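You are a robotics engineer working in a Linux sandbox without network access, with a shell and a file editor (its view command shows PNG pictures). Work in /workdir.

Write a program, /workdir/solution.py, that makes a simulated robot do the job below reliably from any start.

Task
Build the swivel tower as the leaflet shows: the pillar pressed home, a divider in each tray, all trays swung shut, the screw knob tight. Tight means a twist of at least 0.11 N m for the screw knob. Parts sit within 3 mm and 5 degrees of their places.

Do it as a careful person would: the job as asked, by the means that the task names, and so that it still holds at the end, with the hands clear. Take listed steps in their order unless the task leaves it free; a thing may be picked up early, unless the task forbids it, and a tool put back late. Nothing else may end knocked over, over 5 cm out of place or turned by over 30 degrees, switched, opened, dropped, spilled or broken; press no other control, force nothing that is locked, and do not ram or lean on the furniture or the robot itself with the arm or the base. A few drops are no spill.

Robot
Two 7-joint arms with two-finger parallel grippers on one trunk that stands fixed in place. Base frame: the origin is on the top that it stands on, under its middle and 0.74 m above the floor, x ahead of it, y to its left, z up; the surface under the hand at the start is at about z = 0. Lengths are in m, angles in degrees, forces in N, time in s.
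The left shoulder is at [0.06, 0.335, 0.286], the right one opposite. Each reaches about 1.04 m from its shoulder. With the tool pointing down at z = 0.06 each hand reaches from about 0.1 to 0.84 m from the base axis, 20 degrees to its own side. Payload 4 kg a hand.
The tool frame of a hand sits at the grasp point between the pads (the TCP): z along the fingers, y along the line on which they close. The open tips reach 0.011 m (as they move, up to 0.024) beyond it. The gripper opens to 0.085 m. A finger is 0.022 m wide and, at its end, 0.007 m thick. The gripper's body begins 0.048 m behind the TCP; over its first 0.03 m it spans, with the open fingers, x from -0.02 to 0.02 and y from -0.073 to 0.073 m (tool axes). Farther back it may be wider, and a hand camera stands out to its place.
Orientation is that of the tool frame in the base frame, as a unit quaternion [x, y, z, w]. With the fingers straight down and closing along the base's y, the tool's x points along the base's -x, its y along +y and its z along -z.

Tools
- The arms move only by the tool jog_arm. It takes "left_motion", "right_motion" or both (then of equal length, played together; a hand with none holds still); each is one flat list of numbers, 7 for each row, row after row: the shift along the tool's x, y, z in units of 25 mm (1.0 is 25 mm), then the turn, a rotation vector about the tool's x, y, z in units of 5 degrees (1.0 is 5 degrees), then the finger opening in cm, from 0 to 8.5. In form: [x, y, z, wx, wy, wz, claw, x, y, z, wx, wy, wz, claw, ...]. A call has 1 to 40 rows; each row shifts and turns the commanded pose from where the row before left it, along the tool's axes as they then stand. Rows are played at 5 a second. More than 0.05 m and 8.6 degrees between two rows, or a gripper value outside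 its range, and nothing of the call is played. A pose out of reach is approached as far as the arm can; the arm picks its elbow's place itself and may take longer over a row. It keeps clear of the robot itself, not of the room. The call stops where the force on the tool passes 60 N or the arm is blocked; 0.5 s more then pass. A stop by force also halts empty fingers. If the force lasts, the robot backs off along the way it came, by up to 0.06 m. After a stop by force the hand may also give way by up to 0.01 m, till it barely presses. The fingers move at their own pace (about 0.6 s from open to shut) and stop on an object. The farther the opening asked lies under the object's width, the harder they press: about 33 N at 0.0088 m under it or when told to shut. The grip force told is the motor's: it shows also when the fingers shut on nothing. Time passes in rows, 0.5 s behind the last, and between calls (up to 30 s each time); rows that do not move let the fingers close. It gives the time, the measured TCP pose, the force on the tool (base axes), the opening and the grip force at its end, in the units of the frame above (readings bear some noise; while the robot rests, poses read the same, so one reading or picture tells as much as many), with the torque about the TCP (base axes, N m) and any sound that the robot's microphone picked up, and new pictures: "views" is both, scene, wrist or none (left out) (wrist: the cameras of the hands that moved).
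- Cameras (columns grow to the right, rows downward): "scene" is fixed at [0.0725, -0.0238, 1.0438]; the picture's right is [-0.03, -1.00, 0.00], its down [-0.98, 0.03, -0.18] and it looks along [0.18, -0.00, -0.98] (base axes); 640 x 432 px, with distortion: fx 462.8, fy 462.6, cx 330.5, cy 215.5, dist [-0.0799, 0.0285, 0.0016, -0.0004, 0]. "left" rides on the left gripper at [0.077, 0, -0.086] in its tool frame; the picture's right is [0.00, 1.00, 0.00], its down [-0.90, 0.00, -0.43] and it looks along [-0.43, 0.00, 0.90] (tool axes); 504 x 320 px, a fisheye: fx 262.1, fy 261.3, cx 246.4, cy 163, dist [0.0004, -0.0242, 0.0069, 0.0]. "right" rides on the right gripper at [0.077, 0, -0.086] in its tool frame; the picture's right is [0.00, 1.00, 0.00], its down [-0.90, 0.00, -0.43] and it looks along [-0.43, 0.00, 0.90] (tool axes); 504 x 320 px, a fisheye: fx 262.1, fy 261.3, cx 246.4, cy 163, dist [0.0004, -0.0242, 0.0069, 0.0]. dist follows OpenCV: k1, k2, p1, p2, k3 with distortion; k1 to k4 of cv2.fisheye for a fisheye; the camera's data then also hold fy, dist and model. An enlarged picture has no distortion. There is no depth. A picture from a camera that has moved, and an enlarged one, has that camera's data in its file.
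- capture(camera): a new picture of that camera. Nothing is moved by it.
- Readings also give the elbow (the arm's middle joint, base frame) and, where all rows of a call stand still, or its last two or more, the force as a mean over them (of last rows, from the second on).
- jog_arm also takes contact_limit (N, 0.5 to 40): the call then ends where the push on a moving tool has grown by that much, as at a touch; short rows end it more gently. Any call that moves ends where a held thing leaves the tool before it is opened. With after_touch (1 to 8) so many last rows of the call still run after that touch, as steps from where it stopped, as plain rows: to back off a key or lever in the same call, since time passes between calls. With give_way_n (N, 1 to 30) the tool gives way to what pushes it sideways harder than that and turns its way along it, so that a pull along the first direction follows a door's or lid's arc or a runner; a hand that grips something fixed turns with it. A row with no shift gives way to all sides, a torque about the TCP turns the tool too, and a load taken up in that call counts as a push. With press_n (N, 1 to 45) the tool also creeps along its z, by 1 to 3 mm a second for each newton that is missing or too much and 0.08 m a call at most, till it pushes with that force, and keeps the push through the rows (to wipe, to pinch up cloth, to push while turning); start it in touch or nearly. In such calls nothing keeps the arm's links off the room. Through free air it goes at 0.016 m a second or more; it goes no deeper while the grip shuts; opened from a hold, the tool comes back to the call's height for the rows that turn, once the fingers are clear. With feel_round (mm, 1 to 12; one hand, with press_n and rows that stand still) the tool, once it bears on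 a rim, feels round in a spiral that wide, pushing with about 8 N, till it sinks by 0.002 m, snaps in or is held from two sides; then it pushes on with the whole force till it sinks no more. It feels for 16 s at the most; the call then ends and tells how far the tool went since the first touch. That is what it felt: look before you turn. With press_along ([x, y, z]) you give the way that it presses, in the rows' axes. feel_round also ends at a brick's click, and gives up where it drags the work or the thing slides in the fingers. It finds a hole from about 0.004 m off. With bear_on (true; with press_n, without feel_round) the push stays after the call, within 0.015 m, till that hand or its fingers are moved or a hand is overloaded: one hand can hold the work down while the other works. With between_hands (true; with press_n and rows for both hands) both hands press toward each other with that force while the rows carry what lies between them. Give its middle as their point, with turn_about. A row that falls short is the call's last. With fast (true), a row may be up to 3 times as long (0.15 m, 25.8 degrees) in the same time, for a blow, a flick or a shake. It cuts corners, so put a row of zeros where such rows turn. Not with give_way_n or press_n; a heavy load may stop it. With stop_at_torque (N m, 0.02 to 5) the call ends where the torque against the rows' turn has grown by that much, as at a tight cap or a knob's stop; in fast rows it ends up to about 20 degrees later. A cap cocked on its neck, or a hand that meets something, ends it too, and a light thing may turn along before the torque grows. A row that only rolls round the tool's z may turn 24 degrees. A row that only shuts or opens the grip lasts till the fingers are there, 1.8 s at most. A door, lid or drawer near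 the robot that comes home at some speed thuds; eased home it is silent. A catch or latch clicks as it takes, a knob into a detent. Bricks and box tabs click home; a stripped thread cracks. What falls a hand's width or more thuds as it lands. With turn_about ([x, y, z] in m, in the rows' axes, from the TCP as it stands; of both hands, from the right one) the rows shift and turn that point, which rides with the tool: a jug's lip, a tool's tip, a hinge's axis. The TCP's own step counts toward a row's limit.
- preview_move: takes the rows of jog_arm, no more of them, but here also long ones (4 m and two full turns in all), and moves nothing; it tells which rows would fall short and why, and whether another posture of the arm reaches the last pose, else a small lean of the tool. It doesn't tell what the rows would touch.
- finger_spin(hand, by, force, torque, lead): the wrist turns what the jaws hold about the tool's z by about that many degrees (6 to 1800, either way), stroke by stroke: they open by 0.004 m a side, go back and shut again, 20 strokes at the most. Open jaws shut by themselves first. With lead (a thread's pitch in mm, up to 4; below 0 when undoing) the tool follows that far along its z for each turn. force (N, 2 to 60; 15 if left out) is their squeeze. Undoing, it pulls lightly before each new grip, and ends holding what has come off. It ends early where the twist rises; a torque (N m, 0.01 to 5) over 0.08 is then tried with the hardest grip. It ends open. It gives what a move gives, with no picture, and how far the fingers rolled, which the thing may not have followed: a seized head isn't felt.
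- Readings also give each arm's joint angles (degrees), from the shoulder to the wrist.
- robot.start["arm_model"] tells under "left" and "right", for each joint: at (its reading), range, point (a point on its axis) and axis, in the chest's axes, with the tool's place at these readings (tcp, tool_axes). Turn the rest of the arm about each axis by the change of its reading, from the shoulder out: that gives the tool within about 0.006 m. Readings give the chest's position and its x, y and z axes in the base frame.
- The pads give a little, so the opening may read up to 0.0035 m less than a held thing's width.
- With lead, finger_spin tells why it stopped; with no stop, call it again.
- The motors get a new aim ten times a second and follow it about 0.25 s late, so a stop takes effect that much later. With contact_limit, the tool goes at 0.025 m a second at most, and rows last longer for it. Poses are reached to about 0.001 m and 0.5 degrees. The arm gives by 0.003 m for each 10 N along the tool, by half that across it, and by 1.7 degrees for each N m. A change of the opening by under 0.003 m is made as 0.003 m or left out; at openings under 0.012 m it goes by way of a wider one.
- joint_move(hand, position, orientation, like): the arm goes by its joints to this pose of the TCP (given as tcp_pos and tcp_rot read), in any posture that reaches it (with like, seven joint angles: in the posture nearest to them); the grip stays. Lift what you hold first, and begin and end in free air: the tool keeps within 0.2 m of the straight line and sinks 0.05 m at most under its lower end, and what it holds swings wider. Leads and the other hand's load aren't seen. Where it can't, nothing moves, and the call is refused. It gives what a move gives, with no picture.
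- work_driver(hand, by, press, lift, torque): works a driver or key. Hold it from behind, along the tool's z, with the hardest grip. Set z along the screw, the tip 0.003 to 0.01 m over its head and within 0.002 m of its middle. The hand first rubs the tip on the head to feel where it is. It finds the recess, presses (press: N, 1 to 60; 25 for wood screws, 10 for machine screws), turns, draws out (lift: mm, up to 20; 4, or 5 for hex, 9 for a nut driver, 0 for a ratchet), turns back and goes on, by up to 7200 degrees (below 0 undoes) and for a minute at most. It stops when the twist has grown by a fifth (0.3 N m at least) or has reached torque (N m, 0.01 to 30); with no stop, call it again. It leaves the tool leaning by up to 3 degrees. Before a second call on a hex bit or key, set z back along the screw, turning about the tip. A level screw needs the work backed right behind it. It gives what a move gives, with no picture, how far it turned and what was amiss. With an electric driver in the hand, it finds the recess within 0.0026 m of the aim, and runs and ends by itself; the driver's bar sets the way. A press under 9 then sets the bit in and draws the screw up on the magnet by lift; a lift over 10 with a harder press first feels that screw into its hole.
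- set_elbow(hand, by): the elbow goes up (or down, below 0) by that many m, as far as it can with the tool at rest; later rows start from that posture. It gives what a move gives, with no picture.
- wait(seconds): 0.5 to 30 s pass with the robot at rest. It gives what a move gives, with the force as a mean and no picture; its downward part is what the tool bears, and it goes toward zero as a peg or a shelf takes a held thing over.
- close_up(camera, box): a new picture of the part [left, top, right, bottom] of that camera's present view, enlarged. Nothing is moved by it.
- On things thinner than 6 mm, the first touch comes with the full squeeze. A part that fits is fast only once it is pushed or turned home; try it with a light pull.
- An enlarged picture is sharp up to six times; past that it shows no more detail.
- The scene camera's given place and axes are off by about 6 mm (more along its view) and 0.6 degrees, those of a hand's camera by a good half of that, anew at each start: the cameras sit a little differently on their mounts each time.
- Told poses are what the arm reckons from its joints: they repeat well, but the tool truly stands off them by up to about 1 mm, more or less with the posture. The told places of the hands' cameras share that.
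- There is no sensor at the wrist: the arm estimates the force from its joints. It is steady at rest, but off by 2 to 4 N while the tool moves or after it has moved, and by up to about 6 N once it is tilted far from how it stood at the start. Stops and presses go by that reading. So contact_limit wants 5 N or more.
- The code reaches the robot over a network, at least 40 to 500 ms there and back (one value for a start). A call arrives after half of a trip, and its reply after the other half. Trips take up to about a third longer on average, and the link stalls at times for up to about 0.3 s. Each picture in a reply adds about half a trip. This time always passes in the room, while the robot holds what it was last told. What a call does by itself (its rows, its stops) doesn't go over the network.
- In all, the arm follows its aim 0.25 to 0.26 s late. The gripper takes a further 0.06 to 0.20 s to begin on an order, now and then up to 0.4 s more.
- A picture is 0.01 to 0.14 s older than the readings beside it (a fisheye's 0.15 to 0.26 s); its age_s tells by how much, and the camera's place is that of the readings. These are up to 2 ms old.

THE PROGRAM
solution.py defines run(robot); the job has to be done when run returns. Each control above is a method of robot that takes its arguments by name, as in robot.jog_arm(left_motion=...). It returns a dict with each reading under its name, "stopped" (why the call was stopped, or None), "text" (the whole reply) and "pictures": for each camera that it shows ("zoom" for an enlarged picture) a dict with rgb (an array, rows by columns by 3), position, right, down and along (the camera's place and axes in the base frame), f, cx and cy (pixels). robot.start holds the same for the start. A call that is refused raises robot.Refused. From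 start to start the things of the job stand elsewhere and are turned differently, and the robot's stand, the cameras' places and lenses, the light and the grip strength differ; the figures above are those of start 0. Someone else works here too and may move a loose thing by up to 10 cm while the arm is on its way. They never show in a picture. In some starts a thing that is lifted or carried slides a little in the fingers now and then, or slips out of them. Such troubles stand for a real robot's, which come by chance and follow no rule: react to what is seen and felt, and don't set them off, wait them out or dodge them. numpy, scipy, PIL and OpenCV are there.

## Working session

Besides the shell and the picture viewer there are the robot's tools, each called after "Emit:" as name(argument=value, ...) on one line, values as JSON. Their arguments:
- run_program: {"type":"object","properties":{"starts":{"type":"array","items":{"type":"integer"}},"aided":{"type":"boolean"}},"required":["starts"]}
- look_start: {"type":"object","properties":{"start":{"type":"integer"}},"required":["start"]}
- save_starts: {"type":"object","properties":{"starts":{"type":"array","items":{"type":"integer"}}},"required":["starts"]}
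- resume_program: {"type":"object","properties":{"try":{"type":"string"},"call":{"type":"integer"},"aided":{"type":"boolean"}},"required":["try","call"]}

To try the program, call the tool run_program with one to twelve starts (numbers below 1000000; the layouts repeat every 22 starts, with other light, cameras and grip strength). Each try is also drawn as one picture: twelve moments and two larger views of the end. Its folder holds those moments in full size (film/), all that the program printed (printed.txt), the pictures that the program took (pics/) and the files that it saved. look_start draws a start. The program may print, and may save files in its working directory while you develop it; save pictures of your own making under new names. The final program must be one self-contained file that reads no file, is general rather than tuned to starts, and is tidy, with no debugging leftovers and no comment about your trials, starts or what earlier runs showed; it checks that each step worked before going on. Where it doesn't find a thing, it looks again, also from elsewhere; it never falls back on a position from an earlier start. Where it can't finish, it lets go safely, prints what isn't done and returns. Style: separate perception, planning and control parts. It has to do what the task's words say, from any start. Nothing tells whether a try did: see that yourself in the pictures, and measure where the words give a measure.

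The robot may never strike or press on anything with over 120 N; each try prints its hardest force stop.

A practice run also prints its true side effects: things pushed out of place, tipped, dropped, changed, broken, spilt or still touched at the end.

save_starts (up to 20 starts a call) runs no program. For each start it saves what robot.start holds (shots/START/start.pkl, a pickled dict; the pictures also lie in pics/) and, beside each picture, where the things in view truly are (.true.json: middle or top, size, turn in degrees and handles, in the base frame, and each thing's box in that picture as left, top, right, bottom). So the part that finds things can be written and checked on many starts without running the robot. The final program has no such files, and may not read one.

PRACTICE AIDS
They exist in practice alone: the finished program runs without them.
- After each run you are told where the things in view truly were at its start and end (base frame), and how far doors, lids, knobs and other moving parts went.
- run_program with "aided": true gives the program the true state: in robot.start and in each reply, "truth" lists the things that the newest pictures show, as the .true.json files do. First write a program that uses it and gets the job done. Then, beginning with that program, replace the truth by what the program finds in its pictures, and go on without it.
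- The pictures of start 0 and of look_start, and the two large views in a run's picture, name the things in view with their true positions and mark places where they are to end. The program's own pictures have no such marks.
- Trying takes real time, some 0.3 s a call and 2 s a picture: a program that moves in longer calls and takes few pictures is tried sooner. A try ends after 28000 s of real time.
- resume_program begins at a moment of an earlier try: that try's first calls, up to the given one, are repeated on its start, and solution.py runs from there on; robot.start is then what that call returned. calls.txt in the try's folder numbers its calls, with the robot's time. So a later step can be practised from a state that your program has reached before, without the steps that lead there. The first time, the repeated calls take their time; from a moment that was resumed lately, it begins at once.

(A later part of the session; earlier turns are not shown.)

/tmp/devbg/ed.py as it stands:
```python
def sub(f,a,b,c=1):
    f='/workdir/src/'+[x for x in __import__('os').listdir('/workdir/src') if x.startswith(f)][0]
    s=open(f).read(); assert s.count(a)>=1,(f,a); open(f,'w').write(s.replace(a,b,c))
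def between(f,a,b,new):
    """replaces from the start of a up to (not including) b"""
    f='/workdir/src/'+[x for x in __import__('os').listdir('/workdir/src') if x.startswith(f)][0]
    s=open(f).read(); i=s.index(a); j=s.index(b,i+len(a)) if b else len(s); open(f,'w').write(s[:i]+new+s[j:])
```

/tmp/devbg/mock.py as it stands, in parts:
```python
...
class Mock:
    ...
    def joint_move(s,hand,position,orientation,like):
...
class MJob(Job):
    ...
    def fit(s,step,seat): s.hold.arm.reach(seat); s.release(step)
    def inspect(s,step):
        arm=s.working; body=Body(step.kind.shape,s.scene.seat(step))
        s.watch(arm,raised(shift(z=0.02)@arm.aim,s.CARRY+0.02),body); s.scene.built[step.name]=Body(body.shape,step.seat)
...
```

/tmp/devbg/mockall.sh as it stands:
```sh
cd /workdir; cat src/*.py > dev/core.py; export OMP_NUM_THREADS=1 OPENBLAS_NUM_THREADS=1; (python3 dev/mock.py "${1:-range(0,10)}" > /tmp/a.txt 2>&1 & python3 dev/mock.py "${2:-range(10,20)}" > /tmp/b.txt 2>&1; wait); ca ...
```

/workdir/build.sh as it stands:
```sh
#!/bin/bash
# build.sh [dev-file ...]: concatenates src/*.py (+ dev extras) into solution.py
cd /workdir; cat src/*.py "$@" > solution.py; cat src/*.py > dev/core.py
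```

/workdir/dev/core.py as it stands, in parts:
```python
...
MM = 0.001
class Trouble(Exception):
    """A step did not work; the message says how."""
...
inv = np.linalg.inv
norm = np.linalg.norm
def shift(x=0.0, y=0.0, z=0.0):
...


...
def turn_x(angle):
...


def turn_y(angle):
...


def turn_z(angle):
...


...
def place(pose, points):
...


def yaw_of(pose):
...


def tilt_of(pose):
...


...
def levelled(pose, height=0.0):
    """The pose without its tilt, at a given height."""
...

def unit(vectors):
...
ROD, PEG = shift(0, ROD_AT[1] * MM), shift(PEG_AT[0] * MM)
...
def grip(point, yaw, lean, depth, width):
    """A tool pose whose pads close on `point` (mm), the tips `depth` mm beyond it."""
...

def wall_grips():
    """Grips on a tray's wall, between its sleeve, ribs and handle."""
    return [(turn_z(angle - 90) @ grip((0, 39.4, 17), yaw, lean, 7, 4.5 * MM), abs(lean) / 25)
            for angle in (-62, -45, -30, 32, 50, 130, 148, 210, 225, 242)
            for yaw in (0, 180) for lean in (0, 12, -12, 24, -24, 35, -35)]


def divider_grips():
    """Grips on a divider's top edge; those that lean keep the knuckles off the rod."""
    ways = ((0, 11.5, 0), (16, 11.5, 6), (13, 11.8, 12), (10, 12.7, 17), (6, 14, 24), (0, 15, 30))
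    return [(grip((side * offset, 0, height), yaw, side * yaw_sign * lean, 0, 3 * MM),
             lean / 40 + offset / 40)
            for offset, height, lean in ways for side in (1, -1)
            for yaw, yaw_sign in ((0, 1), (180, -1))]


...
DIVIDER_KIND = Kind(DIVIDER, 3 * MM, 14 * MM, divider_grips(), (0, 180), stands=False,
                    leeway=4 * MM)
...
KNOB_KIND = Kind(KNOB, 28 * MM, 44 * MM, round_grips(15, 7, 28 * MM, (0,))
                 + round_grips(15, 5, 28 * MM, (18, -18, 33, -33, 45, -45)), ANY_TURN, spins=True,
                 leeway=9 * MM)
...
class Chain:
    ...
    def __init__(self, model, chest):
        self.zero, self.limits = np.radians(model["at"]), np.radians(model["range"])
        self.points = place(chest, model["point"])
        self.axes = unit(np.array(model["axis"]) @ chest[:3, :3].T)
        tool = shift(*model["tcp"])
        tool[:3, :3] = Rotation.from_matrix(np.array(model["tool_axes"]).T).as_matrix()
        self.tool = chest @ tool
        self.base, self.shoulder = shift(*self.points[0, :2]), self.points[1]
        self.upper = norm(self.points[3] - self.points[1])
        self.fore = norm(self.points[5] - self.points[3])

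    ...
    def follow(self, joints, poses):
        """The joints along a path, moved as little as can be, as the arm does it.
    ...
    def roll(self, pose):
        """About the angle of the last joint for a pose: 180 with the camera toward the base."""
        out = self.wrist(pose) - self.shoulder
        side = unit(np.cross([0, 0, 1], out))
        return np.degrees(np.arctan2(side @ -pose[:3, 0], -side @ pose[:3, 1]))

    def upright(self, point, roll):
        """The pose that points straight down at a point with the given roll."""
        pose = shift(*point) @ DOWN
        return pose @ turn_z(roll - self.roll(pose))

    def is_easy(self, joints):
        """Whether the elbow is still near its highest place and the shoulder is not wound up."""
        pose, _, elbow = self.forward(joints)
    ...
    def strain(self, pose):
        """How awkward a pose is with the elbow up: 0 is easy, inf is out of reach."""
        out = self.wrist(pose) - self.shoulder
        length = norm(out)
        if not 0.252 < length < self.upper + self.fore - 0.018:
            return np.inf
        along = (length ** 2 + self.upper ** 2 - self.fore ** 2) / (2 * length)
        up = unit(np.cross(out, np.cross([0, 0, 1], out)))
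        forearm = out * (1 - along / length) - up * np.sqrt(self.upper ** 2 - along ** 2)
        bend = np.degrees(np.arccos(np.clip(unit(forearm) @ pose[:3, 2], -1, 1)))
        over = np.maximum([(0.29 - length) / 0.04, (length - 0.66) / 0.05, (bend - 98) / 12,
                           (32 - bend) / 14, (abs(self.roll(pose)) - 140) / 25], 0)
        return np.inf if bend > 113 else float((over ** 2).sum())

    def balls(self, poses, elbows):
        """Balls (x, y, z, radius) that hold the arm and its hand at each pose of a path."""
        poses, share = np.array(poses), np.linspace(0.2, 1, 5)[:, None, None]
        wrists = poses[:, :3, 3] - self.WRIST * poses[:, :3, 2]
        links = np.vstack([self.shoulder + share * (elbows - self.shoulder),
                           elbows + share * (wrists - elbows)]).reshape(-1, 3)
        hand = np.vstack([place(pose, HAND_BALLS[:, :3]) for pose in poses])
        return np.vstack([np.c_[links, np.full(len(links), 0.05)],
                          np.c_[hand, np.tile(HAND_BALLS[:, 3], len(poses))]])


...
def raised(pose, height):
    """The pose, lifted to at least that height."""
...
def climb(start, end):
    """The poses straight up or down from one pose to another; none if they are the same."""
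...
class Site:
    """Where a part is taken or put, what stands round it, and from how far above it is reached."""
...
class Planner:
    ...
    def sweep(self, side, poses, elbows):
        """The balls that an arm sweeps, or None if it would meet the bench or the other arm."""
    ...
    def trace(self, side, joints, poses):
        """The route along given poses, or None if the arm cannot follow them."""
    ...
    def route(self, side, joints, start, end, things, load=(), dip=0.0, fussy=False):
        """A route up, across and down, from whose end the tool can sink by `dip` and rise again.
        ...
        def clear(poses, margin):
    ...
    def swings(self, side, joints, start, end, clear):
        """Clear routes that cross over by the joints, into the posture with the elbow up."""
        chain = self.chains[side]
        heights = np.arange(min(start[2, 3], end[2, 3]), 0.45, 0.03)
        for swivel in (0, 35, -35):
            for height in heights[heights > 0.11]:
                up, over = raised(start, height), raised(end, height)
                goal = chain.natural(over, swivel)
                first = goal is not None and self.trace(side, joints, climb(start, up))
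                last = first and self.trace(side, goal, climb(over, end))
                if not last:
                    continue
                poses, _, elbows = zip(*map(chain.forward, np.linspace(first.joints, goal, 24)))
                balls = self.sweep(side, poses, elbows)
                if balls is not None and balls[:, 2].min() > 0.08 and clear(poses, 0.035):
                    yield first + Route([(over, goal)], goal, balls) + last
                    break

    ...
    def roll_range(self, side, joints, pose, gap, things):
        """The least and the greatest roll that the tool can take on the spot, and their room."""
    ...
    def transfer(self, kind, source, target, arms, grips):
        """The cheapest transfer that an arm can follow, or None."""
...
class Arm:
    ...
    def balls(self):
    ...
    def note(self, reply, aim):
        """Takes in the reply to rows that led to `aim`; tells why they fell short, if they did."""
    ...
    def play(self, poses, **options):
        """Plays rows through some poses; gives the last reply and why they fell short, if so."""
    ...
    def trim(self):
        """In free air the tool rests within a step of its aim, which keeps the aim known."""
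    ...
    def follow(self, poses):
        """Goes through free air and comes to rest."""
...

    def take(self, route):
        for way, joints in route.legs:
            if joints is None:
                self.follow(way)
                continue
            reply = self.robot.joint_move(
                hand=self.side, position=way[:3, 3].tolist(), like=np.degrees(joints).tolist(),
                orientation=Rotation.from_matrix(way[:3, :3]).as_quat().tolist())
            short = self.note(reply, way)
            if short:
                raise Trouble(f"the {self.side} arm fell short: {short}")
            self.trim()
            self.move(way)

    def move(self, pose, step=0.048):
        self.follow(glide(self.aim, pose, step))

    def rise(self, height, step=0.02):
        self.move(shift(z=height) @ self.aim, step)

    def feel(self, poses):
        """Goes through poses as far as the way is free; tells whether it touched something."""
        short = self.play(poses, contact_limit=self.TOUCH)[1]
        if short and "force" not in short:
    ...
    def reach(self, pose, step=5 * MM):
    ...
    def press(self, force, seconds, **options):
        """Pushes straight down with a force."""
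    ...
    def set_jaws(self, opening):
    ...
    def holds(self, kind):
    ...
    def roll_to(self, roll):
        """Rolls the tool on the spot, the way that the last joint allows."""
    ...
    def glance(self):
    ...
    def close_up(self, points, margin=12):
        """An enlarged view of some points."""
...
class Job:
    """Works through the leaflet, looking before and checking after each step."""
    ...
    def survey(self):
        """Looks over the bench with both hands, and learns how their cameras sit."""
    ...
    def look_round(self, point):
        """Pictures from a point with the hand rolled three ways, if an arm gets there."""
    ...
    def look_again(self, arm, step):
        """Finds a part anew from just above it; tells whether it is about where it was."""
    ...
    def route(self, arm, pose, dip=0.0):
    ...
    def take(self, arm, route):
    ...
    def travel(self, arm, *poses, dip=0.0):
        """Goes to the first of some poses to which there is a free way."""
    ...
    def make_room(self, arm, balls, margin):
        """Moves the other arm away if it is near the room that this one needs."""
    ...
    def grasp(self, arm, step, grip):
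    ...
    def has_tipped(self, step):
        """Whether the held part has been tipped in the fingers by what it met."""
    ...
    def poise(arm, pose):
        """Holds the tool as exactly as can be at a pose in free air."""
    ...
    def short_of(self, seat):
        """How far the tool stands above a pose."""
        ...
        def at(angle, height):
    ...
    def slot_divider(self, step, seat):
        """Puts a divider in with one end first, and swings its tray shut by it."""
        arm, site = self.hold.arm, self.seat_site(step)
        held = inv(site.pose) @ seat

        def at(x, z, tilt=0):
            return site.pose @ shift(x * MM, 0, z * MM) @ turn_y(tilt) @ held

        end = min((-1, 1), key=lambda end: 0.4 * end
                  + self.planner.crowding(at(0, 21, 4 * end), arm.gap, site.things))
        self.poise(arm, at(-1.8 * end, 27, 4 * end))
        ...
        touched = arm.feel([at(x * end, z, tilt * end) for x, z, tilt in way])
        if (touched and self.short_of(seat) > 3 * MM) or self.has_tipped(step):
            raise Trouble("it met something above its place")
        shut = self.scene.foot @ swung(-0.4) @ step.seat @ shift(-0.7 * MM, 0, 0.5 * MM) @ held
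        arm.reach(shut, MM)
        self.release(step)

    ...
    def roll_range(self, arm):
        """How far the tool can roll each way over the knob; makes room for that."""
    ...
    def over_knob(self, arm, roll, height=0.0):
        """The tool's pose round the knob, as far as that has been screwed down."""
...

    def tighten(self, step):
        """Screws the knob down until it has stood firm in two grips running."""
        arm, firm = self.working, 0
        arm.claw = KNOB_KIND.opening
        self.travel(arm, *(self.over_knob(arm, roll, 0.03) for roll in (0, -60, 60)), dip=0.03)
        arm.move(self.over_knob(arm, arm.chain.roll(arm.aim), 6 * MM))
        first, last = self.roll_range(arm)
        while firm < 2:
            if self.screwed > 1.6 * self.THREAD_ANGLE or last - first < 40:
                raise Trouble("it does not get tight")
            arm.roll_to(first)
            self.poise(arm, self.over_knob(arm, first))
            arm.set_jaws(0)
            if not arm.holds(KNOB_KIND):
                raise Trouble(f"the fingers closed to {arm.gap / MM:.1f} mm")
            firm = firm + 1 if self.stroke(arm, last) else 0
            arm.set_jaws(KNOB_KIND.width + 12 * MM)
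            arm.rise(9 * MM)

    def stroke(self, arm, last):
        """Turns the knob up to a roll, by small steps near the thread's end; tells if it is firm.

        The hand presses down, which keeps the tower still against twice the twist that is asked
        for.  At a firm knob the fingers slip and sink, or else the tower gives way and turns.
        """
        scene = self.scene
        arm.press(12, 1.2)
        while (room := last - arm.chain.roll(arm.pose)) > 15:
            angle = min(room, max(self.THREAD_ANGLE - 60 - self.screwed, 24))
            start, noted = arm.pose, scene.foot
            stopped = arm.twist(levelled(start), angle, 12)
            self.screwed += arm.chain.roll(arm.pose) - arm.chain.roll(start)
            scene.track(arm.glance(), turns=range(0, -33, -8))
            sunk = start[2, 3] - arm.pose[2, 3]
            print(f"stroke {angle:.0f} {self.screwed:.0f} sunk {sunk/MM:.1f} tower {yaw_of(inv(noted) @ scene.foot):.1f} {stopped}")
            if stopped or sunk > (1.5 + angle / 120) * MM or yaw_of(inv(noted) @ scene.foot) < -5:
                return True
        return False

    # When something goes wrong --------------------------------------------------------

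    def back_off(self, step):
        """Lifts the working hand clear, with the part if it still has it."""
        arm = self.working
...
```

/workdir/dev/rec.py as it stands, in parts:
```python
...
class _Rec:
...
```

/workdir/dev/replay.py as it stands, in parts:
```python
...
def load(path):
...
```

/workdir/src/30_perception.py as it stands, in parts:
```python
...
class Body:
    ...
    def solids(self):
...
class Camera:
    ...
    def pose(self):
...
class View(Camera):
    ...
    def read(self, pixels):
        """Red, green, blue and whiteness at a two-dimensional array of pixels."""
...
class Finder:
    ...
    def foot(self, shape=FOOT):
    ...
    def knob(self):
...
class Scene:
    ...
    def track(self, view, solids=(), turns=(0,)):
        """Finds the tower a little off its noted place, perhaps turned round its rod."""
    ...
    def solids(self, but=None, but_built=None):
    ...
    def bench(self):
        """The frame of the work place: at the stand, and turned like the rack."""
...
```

```bash
cd /workdir/dev; cat > /tmp/e.py <<'E'
from ed import *
between('40','def wall_grips():','def divider_grips','''def wall_grips():
    """Grips on a tray's wall; the best are upright and let the camera look down on the sleeve."""
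    poses = [turn_z(angle - 90) @ grip((0, 39.4, 17), yaw, lean, 7, 4.5 * MM)
             for angle in (-62, -45, -30, 32, 50, 130, 148, 210, 225, 242)
             for yaw in (0, 180) for lean in (0, 12, -12, 24, -24, 35, -35)]
    return [(pose, (180 - tilt_of(pose)) / 25 + 2 * max(-pose[2, 0], 0)
             + ((inv(pose) @ ROD)[0, 3] < -0.015)) for pose in poses]


''')
sub('40','''        self.zero, self.limits = np.radians(model["at"]), np.radians(model["range"])
''','''        self.zero, self.limits = np.radians(model["at"]), np.radians(model["range"])
        self.limits[4] = np.radians([-110, 110])    # farther round, the wrist would flip over
        self.refused = []                           # joints that the robot would not swing to
''')
between('40','        up = unit(np.cross(out, np.cross([0, 0, 1], out)))','    def balls(self, poses','''        side = unit(np.cross([0, 0, 1], out))
        elbow = (out * along + np.cross(out, side) * np.sqrt(self.upper ** 2 - along ** 2)) / length
        forearm = unit(out - elbow)
        ahead, aside, under = np.array([forearm, side, np.cross(side, forearm)]) @ pose[:3, 2]
        bend, twist = np.degrees(np.arctan2([np.hypot(aside, under), abs(aside)], [ahead, under]))
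        over = np.maximum([(0.29 - length) / 0.04, (length - 0.66) / 0.05, (bend - 98) / 12,
                           (32 - bend) / 14, (twist - 70) / 20, (abs(self.roll(pose)) - 140) / 25], 0)
        return np.inf if bend > 113 or twist > 105 else float((over ** 2).sum())

''')
sub('40','''                first = goal is not None and self.trace(side, joints, climb(start, up))
''','''                if goal is None or any(abs(goal - other).max() < 0.3 for other in chain.refused):
                    continue
                first = self.trace(side, joints, climb(start, up))
''')
sub('40','''                balls = self.sweep(side, poses, elbows)
                if balls is not None and balls[:, 2].min() > 0.08 and clear(poses, 0.035):
''','''                balls, path = self.sweep(side, poses, elbows), np.array(poses)[:, :3, 3]
                if (balls is not None and balls[:, 2].min() > 0.08 and clear(poses, 0.035)
                        and cdist(path, np.linspace(path[0], path[-1])).min(1).max() < 0.18
                        and path[:, 2].min() > height - 0.04):
''')
between('50','    def take(self, route):','    def move(self, pose','''    def take(self, route):
        for way, joints in route.legs:
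            if joints is None:
                self.follow(way)
            else:
                self.swing(way, joints)

    def swing(self, pose, joints):
        """Goes to a pose by the joints."""
        try:
            reply = self.robot.joint_move(
                hand=self.side, position=pose[:3, 3].tolist(), like=np.degrees(joints).tolist(),
                orientation=Rotation.from_matrix(pose[:3, :3]).as_quat().tolist())
        except self.robot.Refused:
            self.chain.refused.append(joints)
            raise
        short = self.note(reply, pose)
        if short:
            raise Trouble(f"the {self.side} arm fell short: {short}")
        self.trim()
        self.move(pose)

''')
sub('60','''        if (touched and self.short_of(seat) > 3 * MM) or self.has_tipped(step):
            raise Trouble("it met something above its place")
        shut =''','''        if touched and self.short_of(seat) < 16 * MM:
            touched = arm.reach(at(0, 0.5), 2.5 * MM)
        if (touched and self.short_of(seat) > 3 * MM) or self.has_tipped(step):
            raise Trouble("it met something above its place")
        shut =''')
between('60','    def tighten(self, step):','    # When something goes wrong','''    def tighten(self, step):
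        """Screws the knob down until the tower gives way, or the fingers slip in two grips."""
        arm, firm = self.working, 0
        arm.claw = KNOB_KIND.opening
        self.travel(arm, *(self.over_knob(arm, roll, 0.03) for roll in (0, -60, 60)), dip=0.03)
        arm.move(self.over_knob(arm, arm.chain.roll(arm.aim), 6 * MM))
        first, last = self.roll_range(arm)
        while firm < 1:
            if self.screwed > 1.6 * self.THREAD_ANGLE or last - first < 40:
                raise Trouble("it does not get tight")
            arm.roll_to(first)
            self.poise(arm, self.over_knob(arm, first))
            arm.set_jaws(0)
            if not arm.holds(KNOB_KIND):
                raise Trouble(f"the fingers closed to {arm.gap / MM:.1f} mm")
            sign = self.stroke(arm, last)
            firm = sign and firm + sign
            arm.set_jaws(KNOB_KIND.width + 12 * MM)
            arm.rise(9 * MM)

    def stroke(self, arm, last):
        """Turns the knob up to a roll, by small steps near the thread's end.

        The hand presses down, which keeps the tower still against twice the twist that is asked
        for.  Gives 1 if the tower turned all the same, and a half if the fingers slipped and sank
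        or the wrist felt a hard twist, which may have other causes than a tight knob.
        """
        scene = self.scene
        arm.press(12, 1.2)
        while (room := last - arm.chain.roll(arm.pose)) > 12:
            angle = min(room, max(self.THREAD_ANGLE - 50 - self.screwed, 16))
            start, noted = arm.pose, scene.foot
            stopped = arm.twist(levelled(start), angle, 12)
            self.screwed += arm.chain.roll(arm.pose) - arm.chain.roll(start)
            scene.track(arm.glance(), turns=range(0, -33, -8))
            print(f"stroke {angle:.0f} {self.screwed:.0f} sunk {(start[2, 3] - arm.pose[2, 3])/MM:.1f} tower {yaw_of(inv(noted) @ scene.foot):.1f} {stopped}")
            if yaw_of(inv(noted) @ scene.foot) < -3.5:
                return 1
            if stopped or start[2, 3] - arm.pose[2, 3] > (1.5 + angle / 120) * MM:
                return 0.5
        return 0

''')
E
PYTHONPATH=. python3 /tmp/e.py; cd ..; ./build.sh dev/rec.py; cd dev; python3 - <<'E'
s=open('mock.py').read()
s=s.replace("    def inspect(s,step):","    def tighten(s,step): pass\n    def inspect(s,step):")
open('mock.py','w').write(s)
E
time bash mockall.sh; cat ../runs/010_start2/printed.txt | tail; grep -n -i "left the\|slip" ../runs/0*/calls.txt | head
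```

```text
0 piR0 blL0 dL1 grL2 dL1 yeL0 dL1 orL1 dR1 reR0 dR0 liR0 knR1 | T331 c21 sw77 e2 g124
1 piR0 blL1> blL0 dL1 grR1 dL1 yeL0 dL1 orR0 dR1 reR0 dR0 liR0 knL0 | T376 c32 sw119 e3 g70
2 piR0 blL1 dL1 grR1 dL1 yeL0 dL1 orR0 dR1 reL0 dR0 liR0 knR0 | T355 c14 sw76 e2 g94
3 piL0 blL1 dL2 grL2 dL2 yeL0 dL2 orL1 dR1 reR0 dR0 liR0 knR1 | T394 c31 sw118 e6 g117
4 piL0 blL3 dL2 grR2 dL2 yeL1 dL3 orL1 dR1 reR0 dR0 liL0 knL0 | T350 c27 sw138 e2 g60
5 piL0 blL1 dL1 grR1 dL1 yeL0 dL1 orR0 dR1 reR0 dR0 liR0 knR0 | T337 c24 sw70 e2 g62
6 piL0 blR0 dR2 grL1> grR1 dR2 yeR0 dR1 orL2> orL0 dL1 reL0 dR0 liL0 knL2> knL0 | T394 c47 sw71 e2 g57
7 piL0 blL1 dR3 grR0 dR3 yeL0 dR2 orR0 dR1 reL0 dR0 liR0 knL0 | T361 c17 sw118 e4 g42
8 piL0 blL2 dL1 grR1 dL1 yeR1 dL1 orR0 dR1 reL0 dR0 liL0 knR2> knR0 | T391 c27 sw81 e3 g21
9 piR1 blR2 dR3 grR1 dR3 yeR2 dR3 orL1 dR1 reR0 dR0 liR0 knR1> knL0 | T366 c14 sw59 e3 g60
10 piL0 blL1> blL0 dL1 grR2 dL1 yeL0 dL2 orR0 dR1 reR0 dR0 liR0 knL3 | T362 c42 sw119 e1 g30
11 piR0 blR1 dR6 grL1> grR1 dR6 yeR0 dR6 orL3 dR1 reL1 dR1 liL1 knR0 | T377 c27 sw80 e2 g23
12 piL0 blL1 dL1 grR2 dL1 yeL0 dL1 orR0 dR1 reR0 dR0 liL0 knL0 | T358 c31 sw90 e2 g21
13 piL0 blL2 dL3 grL0 dL3 yeL2 dL3 orL0 dL1 reL0 dL0 liL1 knL0 | T338 c13 sw72 e3 g106
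14 piL0 blL1 dR3 grR0 dR3 yeL0 dR2 orR0 dR1 reL0 dR0 liL0 knL1> knL0 | T380 c20 sw77 e3 g74
15 piR0 blR1 dL2 grL2 dR2 yeR0 dR1 orL2 dR1 reL0 dR0 liR0 knR1 | T393 c24 sw76 e6 g55
16 piR0 blL2 dR4 grL1 dR4 yeR2 dR3 orL0 dR1 reR1 dR0 liL0 knR1 | T391 c14 sw137 e3 g72
17 piL0 blR1 dR2 grL2 dR2 yeR0 dR1 orL1 dL1 reL0 dL0 liL0 knR1 | T310 c11 sw59 e0 g94
18 piR0 blL4 dL2 grR2 dR4 yeR1 dR3 orR0 dR1 reR0 dR0 liL0 knR1 | T345 c39 sw78 e2 g79
19 piL0 blR0 dR2 grL2 dR2 yeR0 dR2 orR2 dR1 reL0 dR0 liL0 knR0 | T326 c12 sw65 e0 g26
                     ~~~~~~~~~~~~~~^^^^^^^^^^^^^^^^^^^^^^^^^
  File "solution.py", line 1693, in recognise
    return finder.find(name)
           ~~~~~~~~~~~^^^^^^
  File "solution.py", line 763, in find
    return {"foot": self.foot, "rack": self.rack, "pillar": self.pillar, "lid": self.lid,
           ~~~~~~~~~~~~~~~~~~~~~~~~~~~~~~~~~~~~~~~~~~~~~~~~~~~~~~~~~~~~~~~~~~~~~~~~~~~~~~
            "knob": self.knob}[name]()
            ~~~~~~~~~~~~~~~~~~^^^^^^
KeyError: 'divider of the red tray'
real	4m14.604s
user	8m3.636s
sys	0m0.454s
```

```bash
cd /workdir/dev; head -8 ../runs/010_start2/printed.txt; python3 - <<'E'
from replay import *
for run in ('010_start2','017_start6'):
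    log=load(f'/workdir/runs/{run}/log.pkl')
    for n,(name,kw,r) in enumerate(log):
        if isinstance(r,dict) and r.get('stopped') and 'force' not in r['stopped']:
            print(run,n,name,r['stopped'],r.get('heard'),{k:v for k,v in r.items() if 'tcp_pos' in k or 'gap' in k})
            for m in range(n,min(n+12,len(log))):
                r2=log[m][2]
                if isinstance(r2,dict) and r2.get('pictures'):
                    print(m,[ (t['name'],t['centre'],t['yaw'],t['tilt'],t['foot_top_z']) for t in r2['truth'] if t['tilt']>5])
                    last=r2
            print(last['truth'][0])
E
```

```text
divider of the blue tray: it does not sit right
green tray: the right arm fell short: stopped in row 3 (right hand): the held thing left the tool; the commanded pose is now the measured one
divider of the red tray: it does not sit right
divider of the red tray: the right arm fell short: stopped in row 3 (right hand): the held thing left the tool; the commanded pose is now the measured one
Traceback (most recent call last):
010_start2 103 jog_arm stopped in row 3 (right hand): the held thing left the tool; the commanded pose is now the measured one None {'left_tcp_pos': [0.4166, 0.4607, 0.3197], 'left_finger_gap': 0.0121, 'right_tcp_pos': [0.2769, 0.2905, 0.0835], 'right_finger_gap': 0.0}
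110 []
112 []
114 []
{'name': 'tower foot', 'centre': [0.192, 0.02, 0.076], 'size': [0.124, 0.126, 0.152], 'yaw': 37.0, 'tilt': 0, 'foot_top_z': [0.0, 0.152]}
010_start2 293 jog_arm stopped in row 3 (right hand): the held thing left the tool; the commanded pose is now the measured one None {'left_tcp_pos': [0.4168, 0.2009, 0.3207], 'left_finger_gap': 0.0141, 'right_tcp_pos': [0.1472, 0.0263, 0.2131], 'right_finger_gap': 0.0}
300 [('white divider', [0.093, -0.008, 0.018], -143.0, 167, [0.0, 0.036])]
302 [('white divider', [0.093, -0.008, 0.018], -143.0, 167, [0.0, 0.036])]
{'name': 'tower foot', 'centre': [0.188, 0.02, 0.076], 'size': [0.124, 0.126, 0.152], 'yaw': 37.0, 'tilt': 0, 'foot_top_z': [0.0, 0.152]}
017_start6 21 jog_arm stopped in row 3 (left hand): the held thing left the tool; the commanded pose is now the measured one None {'left_tcp_pos': [0.4742, 0.1705, 0.2492], 'left_finger_gap': 0.0, 'right_tcp_pos': [0.4173, -0.2, 0.3194], 'right_finger_gap': 0.0853}
25 [('white pillar', [0.416, 0.206, 0.018], 59.0, 84, [0.001, 0.036])]
27 [('white pillar', [0.416, 0.206, 0.018], 59.0, 84, [0.001, 0.036])]
29 [('white pillar', [0.416, 0.206, 0.018], 59.0, 84, [0.001, 0.036])]
31 [('white pillar', [0.416, 0.206, 0.018], 59.0, 84, [0.001, 0.036])]
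{'name': 'tower foot', 'centre': [0.31, 0.252, 0.076], 'size': [0.124, 0.126, 0.152], 'yaw': -92.0, 'tilt': 0, 'foot_top_z': [0.0, 0.152]}
```

View /workdir/runs/010_start2/film.png

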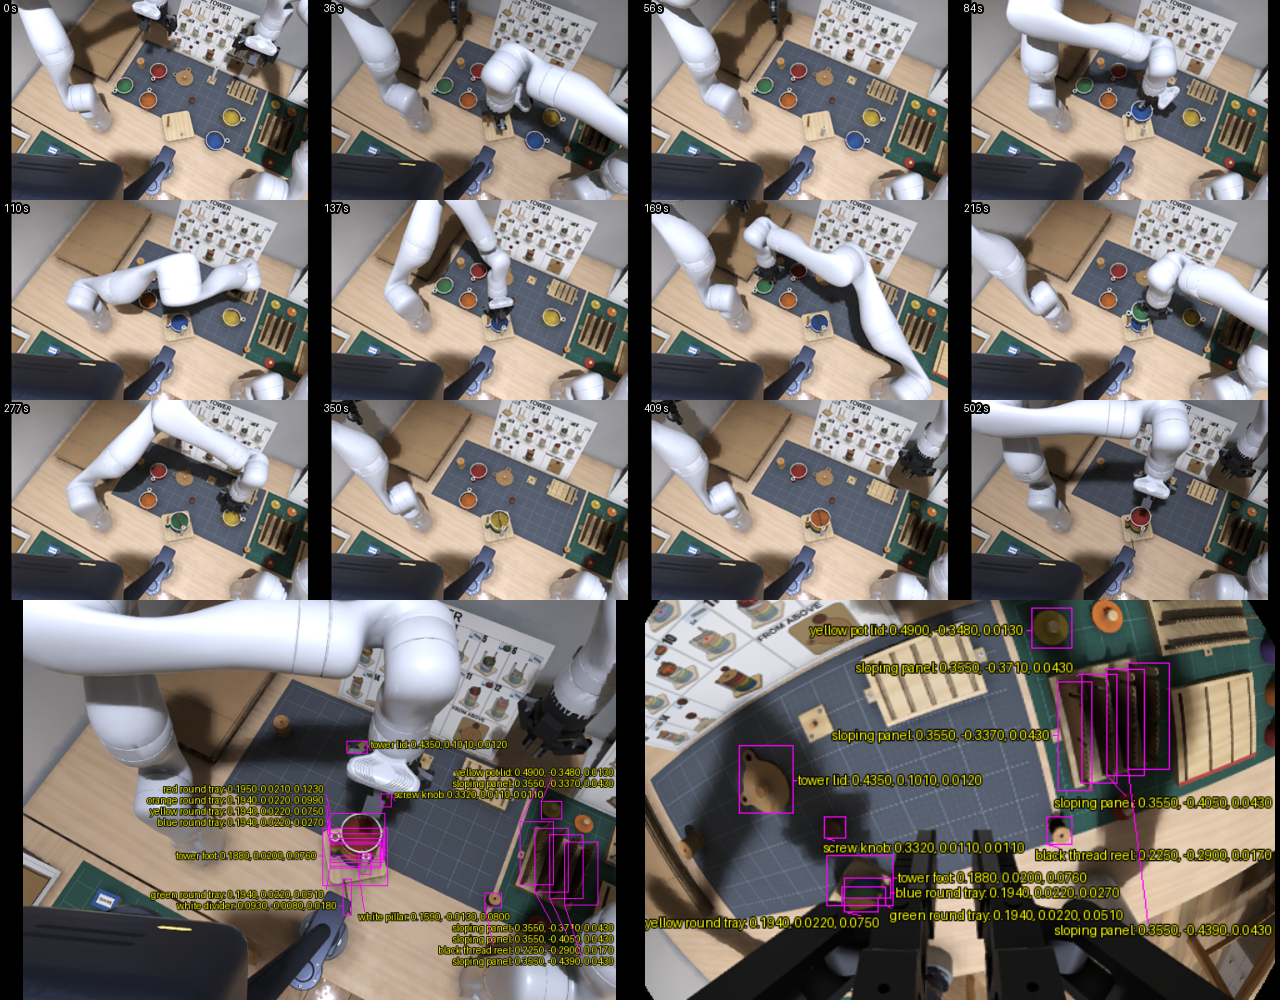

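```bash
cd /workdir; cat > dev/exp_drop.py <<'E'


def _truth(job, name):
    r = job.robot.capture(camera=job.working.side)
    return [t for t in r["truth"] if name in t["name"]]
def _take(job, step):
    kind, pl = step.kind, job.planner
    arms = {side: (arm.joints, arm.aim) for side, arm in job.arms.items()}
    pose = job.scene.loose[step.name].pose
    src = Site(pose, job.scene.solids(step.name), pl.HOVER)
    t = pl.transfer(kind, src, Site(shift(z=0.15) @ pose, [], 0.01), arms, kind.grips)
    if t is None: raise Trouble("no transfer")
    arm = job.arms[t.side]; job.make_room(arm, t.balls, 0.09); arm.claw = kind.opening
    job.travel(arm, shift(z=pl.HOVER) @ pose @ t.grip, dip=pl.HOVER)
    if not job.look_again(arm, step): raise Trouble("moved")
    job.grasp(arm, step, t.grip); return arm, pose
def _drops(job):
    rng = np.random.default_rng(int(abs(job.arms["left"].pose[0, 3]) * 1e4))
    S = {s.name: s for s in job.steps}; div = [s for s in job.steps if s.kind is DIVIDER_KIND]
    order = [div[0], S["knob"], div[1], S["pillar"], div[2], S["lid"], div[3], S["blue tray"], S["green tray"], S["yellow tray"], S["red tray"]]
    for step in order:
        try:
            arm, pose = _take(job, step)
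            for _ in range(8):
                t = min(rng.uniform(0.3, 1.3), 1); xy = pose[:2, 3] * (1 - t) + job.scene.foot[:2, 3] * t
                h = 0.177 if t > 0.65 else rng.uniform(0.05, 0.177)
                goal = shift(*xy, h) @ turn_z(yaw_of(pose) + rng.uniform(-50, 50)) @ turn_x(rng.uniform(-6, 6)) @ turn_y(rng.uniform(-6, 6)) @ job.hold.grip
                route = job.route(arm, goal)
                if route: break
            else: goal = raised(arm.aim, 0.15); route = job.route(arm, goal)
            job.take(arm, route); job.hold = None; arm.set_jaws(step.kind.opening)
            p = goal[:3, 3].copy(); p[0] = max(p[0], 0.24); p[2] = 0.30
            v = job.look_round(p)
            print("DROP", step.name, job.robot._n, len(v), (goal[:3, 3] * 1000).round().tolist())
        except job.troubles as e:
            print("skip", step.name, e); job.back_off(step)
def _flat(job):
    div = [s for s in job.steps if s.kind is DIVIDER_KIND]
    for k, (step, squeeze) in enumerate(zip(div, (17.5, 15, 0))):
        arm, pose = _take(job, step)
        spot = job.scene.bench() @ shift(-0.10, -0.07) @ turn_z(90)
        job.travel(arm, shift(z=0.03) @ spot @ turn_x(25) @ job.hold.grip); job.hold = None; arm.set_jaws(0.02); arm.rise(0.08)
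        t = min(_truth(job, "divider"), key=lambda t: norm(np.array(t["centre"][:2]) - spot[:2, 3])); print(t)
        P = shift(*t["centre"][:2]) @ turn_z(t["yaw"])
        low = min((P @ grip((20 * (k == 1), 0, 0.5), y, 0, 0, 0.02) for y in (0, 180)), key=lambda p: abs(arm.chain.roll(p)))
        arm.claw = 0.032; job.travel(arm, shift(z=0.02) @ low); arm.close_up(place(P, [(37, 10, 0), (-37, -10, 0)]) * 1 if 0 else place(P, np.array([(37, 10, 0), (-37, -10, 0)]) * MM))
        print("touch", arm.reach(low), arm.pose[2, 3], low[2, 3])
        arm.claw = squeeze * MM; r = arm.play([arm.aim] * 3)[0]; s = arm.side
        print("squeeze", squeeze, r[s + "_finger_gap"], r[s + "_grasp_force"], r[s + "_wrist_force"], r.get("heard"), r["stopped"])
        arm.rise(0.04); print(min(_truth(job, "divider"), key=lambda t: norm(np.array(t["centre"][:2]) - spot[:2, 3])), arm.gap)
        job.travel(arm, shift(0, 0.05 + 0.045 * k, 0.02) @ arm.aim); arm.move(arm.aim @ turn_y(-30)); arm.move(arm.aim @ turn_y(30))
        arm.close_up(place(arm.pose, np.array([(37, 10, 20), (-37, -10, 20)]) * MM)); print(arm.gap, arm.heard)
        arm.set_jaws(0.035); arm.rise(0.05)
def run(robot):
    job = Job(_Rec(robot)); job.survey()
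    (_flat if abs(job.robot.start["left_tcp_pos"][0] - 0.4292) < 2e-4 else _drops)(job)
E
./build.sh dev/rec.py dev/exp_drop.py
```

```text
(no output)
```

Emit:
run_program(starts=[0,11,13,14], aided=true)

```text
start 0: the program ran to its end; ended at 124 s after 80 calls; force stops 0; side effects: none; picture: runs/018_start0/film.png
truly, at the start (base frame, m): tower foot middle [0.259, -0.058, 0.076], turned 17.0 degrees; blue round tray middle [0.276, -0.271, 0.012], turned -22.0 degrees; white divider middle [0.48, -0.233, 0.018], turned 0.0 degrees; green round tray middle [0.207, 0.213, 0.012], turned -80.0 degrees; white divider middle [0.48, -0.259, 0.018], turned 0.0 degrees; yellow round tray middle [0.396, -0.148, 0.012], turned -1.0 degrees; white divider middle [0.48, -0.285, 0.018], turned 0.0 degrees; orange round tray middle [0.266, 0.096, 0.012], turned -78.0 degrees; white divider middle [0.48, -0.311, 0.018], turned 0.0 degrees; red round tray middle [0.449, 0.125, 0.012], turned 102.0 degrees; white divider middle [0.48, -0.337, 0.018], turned 0.0 degrees; tower lid middle [0.419, -0.006, 0.012], turned -77.0 degrees; white pillar middle [0.475, -0.13, 0.068], turned -90.0 degrees; screw knob middle [0.379, -0.297, 0.011], turned 85.0 degrees; leaflet middle [0.639, -0.09, 0.133], turned -90.0 degrees; jute twine reel middle [0.395, 0.215, 0.022], turned -90.0 degrees
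truly, at the end (base frame, m): tower foot middle [0.259, -0.058, 0.076], turned 17.0 degrees; blue round tray middle [0.276, -0.271, 0.012], turned -22.0 degrees; white divider middle [0.381, -0.233, 0.002], turned 98.0 degrees; green round tray middle [0.207, 0.213, 0.012], turned -80.0 degrees; white divider middle [0.385, -0.138, 0.018], turned 100.0 degrees; yellow round tray middle [0.39, -0.147, 0.012], turned -1.0 degrees; white divider middle [0.377, -0.052, 0.007], turned 99.0 degrees; orange round tray middle [0.266, 0.096, 0.012], turned -78.0 degrees; white divider middle [0.48, -0.311, 0.018], turned 0.0 degrees; red round tray middle [0.449, 0.125, 0.012], turned 102.0 degrees; white divider middle [0.48, -0.337, 0.018], turned 0.0 degrees; tower lid middle [0.419, -0.006, 0.012], turned -77.0 degrees; white pillar middle [0.475, -0.13, 0.068], turned -90.0 degrees; screw knob middle [0.379, -0.297, 0.011], turned 85.0 degrees; leaflet middle [0.639, -0.09, 0.133], turned -90.0 degrees; jute twine reel middle [0.395, 0.215, 0.022], turned -90.0 degrees
{'name': 'white divider', 'centre': [0.382, -0.203, 0.02], 'size': [0.074, 0.003, 0.02], 'yaw': 98.0, 'tilt': 81, 'foot_top_z': [0.0, 0.041]}
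touch True 0.046 0.02427255918422482
squeeze 17.5 0.0176 1.6 [0.6, -2.4, 6.5] None None
{'name': 'white divider', 'centre': [0.381, -0.213, 0.017], 'size': [0.074, 0.003, 0.02], 'yaw': 103.0, 'tilt': 81, 'foot_top_z': [0.0, 0.034]} 0.0171
0.0171 
{'name': 'white divider', 'centre': [0.38, -0.203, 0.025], 'size': [0.074, 0.003, 0.02], 'yaw': 91.0, 'tilt': 85, 'foot_top_z': [0.01, 0.04]}
touch True 0.047 0.024272559184224815
squeeze 15 0.0196 13.0 [-0.8, 0.2, 4.5] None None
{'name': 'white divider', 'centre': [0.379, -0.216, 0.065], 'size': [0.074, 0.003, 0.02], 'yaw': 90.0, 'tilt': 65, 'foot_top_z': [0.05, 0.079]} 0.0196
0.0193 
{'name': 'white divider', 'centre': [0.38, -0.202, 0.021], 'size': [0.074, 0.003, 0.02], 'yaw': 96.0, 'tilt': 83, 'foot_top_z': [0.003, 0.039]}
touch True 0.0451 0.02427255918422482
squeeze 0 0.0204 32.9 [-0.7, -2.9, 9.0] None None
{'name': 'white divider', 'centre': [0.38, -0.204, 0.059], 'size': [0.074, 0.003, 0.02], 'yaw': 92.0, 'tilt': 83, 'foot_top_z': [0.041, 0.076]} 0.0204
0.0204

start 11: the program ran to its end; ended at 382 s after 195 calls; force stops 0; side effects: none; picture: runs/018_start11/film.png
truly, at the start (base frame, m): tower foot middle [0.225, 0.252, 0.076], turned 166.0 degrees; blue round tray middle [0.164, 0.055, 0.012], turned 141.0 degrees; white divider middle [0.48, 0.067, 0.018], turned 0.0 degrees; green round tray middle [0.248, 0.524, 0.012], turned -90.0 degrees; white divider middle [0.48, 0.041, 0.018], turned 0.0 degrees; yellow round tray middle [0.337, 0.047, 0.012], turned -158.0 degrees; white divider middle [0.48, 0.015, 0.018], turned 0.0 degrees; orange round tray middle [0.21, 0.412, 0.012], turned -82.0 degrees; white divider middle [0.48, -0.011, 0.018], turned 0.0 degrees; red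 round tray middle [0.391, 0.423, 0.012], turned 70.0 degrees; white divider middle [0.48, -0.037, 0.018], turned 0.0 degrees; tower lid middle [0.4, 0.275, 0.012], turned -78.0 degrees; white pillar middle [0.475, 0.17, 0.068], turned -90.0 degrees; screw knob middle [0.36, 0.157, 0.011], turned 95.0 degrees; jute twine reel middle [0.395, 0.515, 0.022], turned -90.0 degrees; sloping panel middle [0.355, -0.137, 0.043], turned -90.0 degrees
truly, at the end (base frame, m): tower foot middle [0.225, 0.252, 0.076], turned 166.0 degrees; blue round tray middle [0.105, 0.214, 0.037], turned 14.0 degrees; green round tray middle [0.228, 0.415, 0.036], turned -111.0 degrees; white divider middle [0.246, 0.236, 0.025], turned 30.0 degrees; yellow round tray middle [0.278, 0.18, 0.025], turned 168.0 degrees; white divider middle [0.288, 0.216, 0.015], turned 8.0 degrees; orange round tray middle [0.21, 0.412, 0.012], turned -82.0 degrees; white divider middle [0.328, 0.155, 0.002], turned 24.0 degrees; red round tray middle [0.198, 0.286, 0.044], turned 89.0 degrees; white divider middle [0.48, -0.037, 0.018], turned 0.0 degrees; tower lid middle [0.238, 0.264, 0.04], turned -115.0 degrees; white pillar middle [0.359, 0.213, 0.064], turned -122.0 degrees; screw knob middle [0.413, 0.09, 0.011], turned -22.0 degrees; sloping panel middle [0.355, -0.205, 0.043], turned -90.0 degrees; sloping panel middle [0.355, -0.171, 0.043], turned -90.0 degrees; sloping panel middle [0.355, -0.239, 0.043], turned -90.0 degrees
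DROP divider of the blue tray 28 3 [222.0, 263.0, 212.0]
DROP knob 45 3 [258.0, 237.0, 208.0]
DROP divider of the green tray 62 3 [242.0, 240.0, 212.0]
DROP pillar 79 3 [359.0, 214.0, 226.0]
DROP divider of the yellow tray 96 3 [279.0, 204.0, 212.0]
DROP lid 111 3 [227.0, 259.0, 211.0]
DROP divider of the orange tray 127 3 [331.0, 144.0, 202.0]
DROP blue tray 145 3 [251.0, 247.0, 213.0]
DROP green tray 163 3 [194.0, 420.0, 171.0]
DROP yellow tray 179 3 [288.0, 219.0, 211.0]
DROP red tray 195 3 [253.0, 282.0, 212.0]

start 13: the program ran to its end; ended at 329 s after 178 calls; force stops 0; side effects: none; picture: runs/018_start13/film.png
truly, at the start (base frame, m): tower foot middle [0.215, 0.53, 0.076], turned 106.0 degrees; blue round tray middle [0.181, 0.379, 0.012], turned 88.0 degrees; white divider middle [0.48, 0.367, 0.018], turned 0.0 degrees; green round tray middle [0.106, 0.798, 0.012], turned 86.0 degrees; white divider middle [0.48, 0.341, 0.018], turned 0.0 degrees; yellow round tray middle [0.301, 0.333, 0.012], turned 178.0 degrees; white divider middle [0.48, 0.315, 0.018], turned 0.0 degrees; orange round tray middle [0.266, 0.715, 0.012], turned -104.0 degrees; white divider middle [0.48, 0.289, 0.018], turned 0.0 degrees; red round tray middle [0.435, 0.709, 0.012], turned -109.0 degrees; white divider middle [0.48, 0.263, 0.018], turned 0.0 degrees; tower lid middle [0.382, 0.56, 0.012], turned -87.0 degrees; white pillar middle [0.475, 0.47, 0.068], turned -90.0 degrees; screw knob middle [0.424, 0.45, 0.011], turned -162.0 degrees; sloping panel middle [0.355, 0.061, 0.043], turned -90.0 degrees; sloping panel middle [0.355, 0.095, 0.043], turned -90.0 degrees
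truly, at the end (base frame, m): tower foot middle [0.215, 0.53, 0.076], turned 106.0 degrees; blue round tray middle [0.201, 0.448, 0.024], turned 76.0 degrees; green round tray middle [0.179, 0.605, 0.024], turned 103.0 degrees; white divider middle [0.299, 0.578, 0.01], turned -148.0 degrees; yellow round tray middle [0.294, 0.468, 0.025], turned -152.0 degrees; white divider middle [0.481, 0.317, 0.018], turned 0.0 degrees; orange round tray middle [0.266, 0.715, 0.012], turned -104.0 degrees; white divider middle [0.151, 0.581, 0.015], turned 99.0 degrees; red round tray middle [0.266, 0.562, 0.04], turned -137.0 degrees; white divider middle [0.48, 0.263, 0.018], turned 0.0 degrees; tower lid middle [0.319, 0.559, 0.021], turned -102.0 degrees; white pillar middle [0.19, 0.499, 0.023], turned -69.0 degrees; screw knob middle [0.225, 0.538, 0.026], turned -151.0 degrees; medium slotted panel middle [0.47, -0.1, 0.03], turned -90.0 degrees; tall slotted panel middle [0.504, -0.1, 0.037], turned -90.0 degrees; low slotted panel middle [0.436, -0.1, 0.023], turned -90.0 degrees
DROP divider of the blue tray 26 3 [283.0, 498.0, 212.0]
DROP knob 41 3 [229.0, 534.0, 210.0]
DROP divider of the green tray 56 3 [226.0, 531.0, 212.0]
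DROP pillar 71 3 [262.0, 524.0, 292.0]
skip divider of the yellow tray the left arm fell short: stopped in row 3 (left hand): the held thing left the tool; the commanded pose is now the measured one
DROP lid 98 3 [237.0, 541.0, 211.0]
DROP divider of the orange tray 113 3 [217.0, 542.0, 212.0]
DROP blue tray 130 3 [240.0, 451.0, 133.0]
DROP green tray 147 3 [221.0, 618.0, 209.0]
DROP yellow tray 162 3 [280.0, 490.0, 212.0]
DROP red tray 178 3 [247.0, 522.0, 209.0]

start 14: the program ran to its end; ended at 330 s after 173 calls; force stops 0; side effects: none; picture: runs/018_start14/film.png
truly, at the start (base frame, m): tower foot middle [0.198, -0.053, 0.076], turned 101.0 degrees; blue round tray middle [0.23, -0.276, 0.012], turned 172.0 degrees; white divider middle [0.48, -0.233, 0.018], turned 0.0 degrees; green round tray middle [0.116, 0.155, 0.012], turned 19.0 degrees; white divider middle [0.48, -0.259, 0.018], turned 0.0 degrees; yellow round tray middle [0.375, -0.271, 0.012], turned -160.0 degrees; white divider middle [0.48, -0.285, 0.018], turned 0.0 degrees; orange round tray middle [0.268, 0.113, 0.012], turned -74.0 degrees; white divider middle [0.48, -0.311, 0.018], turned 0.0 degrees; red round tray middle [0.44, 0.113, 0.012], turned -77.0 degrees; white divider middle [0.48, -0.337, 0.018], turned 0.0 degrees; tower lid middle [0.423, -0.037, 0.012], turned 157.0 degrees; white pillar middle [0.475, -0.13, 0.068], turned -90.0 degrees; screw knob middle [0.29, -0.39, 0.011], turned -71.0 degrees; jute twine reel middle [0.395, 0.215, 0.022], turned -90.0 degrees; leaflet middle [0.639, -0.09, 0.133], turned -90.0 degrees
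truly, at the end (base frame, m): tower foot middle [0.198, -0.053, 0.076], turned 101.0 degrees; blue round tray middle [0.203, -0.123, 0.031], turned 161.0 degrees; white divider middle [0.216, -0.067, 0.017], turned -23.0 degrees; green round tray middle [0.116, 0.155, 0.012], turned 19.0 degrees; white divider middle [0.206, -0.028, 0.017], turned -14.0 degrees; yellow round tray middle [0.284, -0.104, 0.032], turned -139.0 degrees; white divider middle [0.22, -0.053, 0.02], turned 42.0 degrees; orange round tray middle [0.268, 0.113, 0.012], turned -74.0 degrees; white divider middle [0.341, -0.175, 0.01], turned -48.0 degrees; red round tray middle [0.324, 0.034, 0.012], turned -101.0 degrees; white divider middle [0.48, -0.337, 0.018], turned 0.0 degrees; tower lid middle [0.451, -0.033, 0.012], turned 142.0 degrees; white pillar middle [0.34, -0.046, 0.008], turned -79.0 degrees; screw knob middle [0.236, -0.18, 0.011], turned -117.0 degrees; jute twine reel middle [0.395, 0.215, 0.022], turned -90.0 degrees; leaflet middle [0.639, -0.09, 0.133], turned -90.0 degrees
DROP divider of the blue tray 28 3 [218.0, -53.0, 212.0]
DROP knob 44 3 [242.0, -178.0, 203.0]
DROP divider of the green tray 61 3 [201.0, -46.0, 212.0]
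DROP pillar 78 3 [259.0, -62.0, 292.0]
DROP divider of the yellow tray 95 3 [223.0, -61.0, 212.0]
skip lid the right arm fell short: stopped in row 3 (right hand): the held thing left the tool; the commanded pose is now the measured one
DROP divider of the orange tray 123 3 [336.0, -176.0, 163.0]
DROP blue tray 139 3 [251.0, -98.0, 207.0]
skip green tray no transfer
DROP yellow tray 156 3 [239.0, -55.0, 214.0]
DROP red tray 173 3 [290.0, 63.0, 140.0]
```

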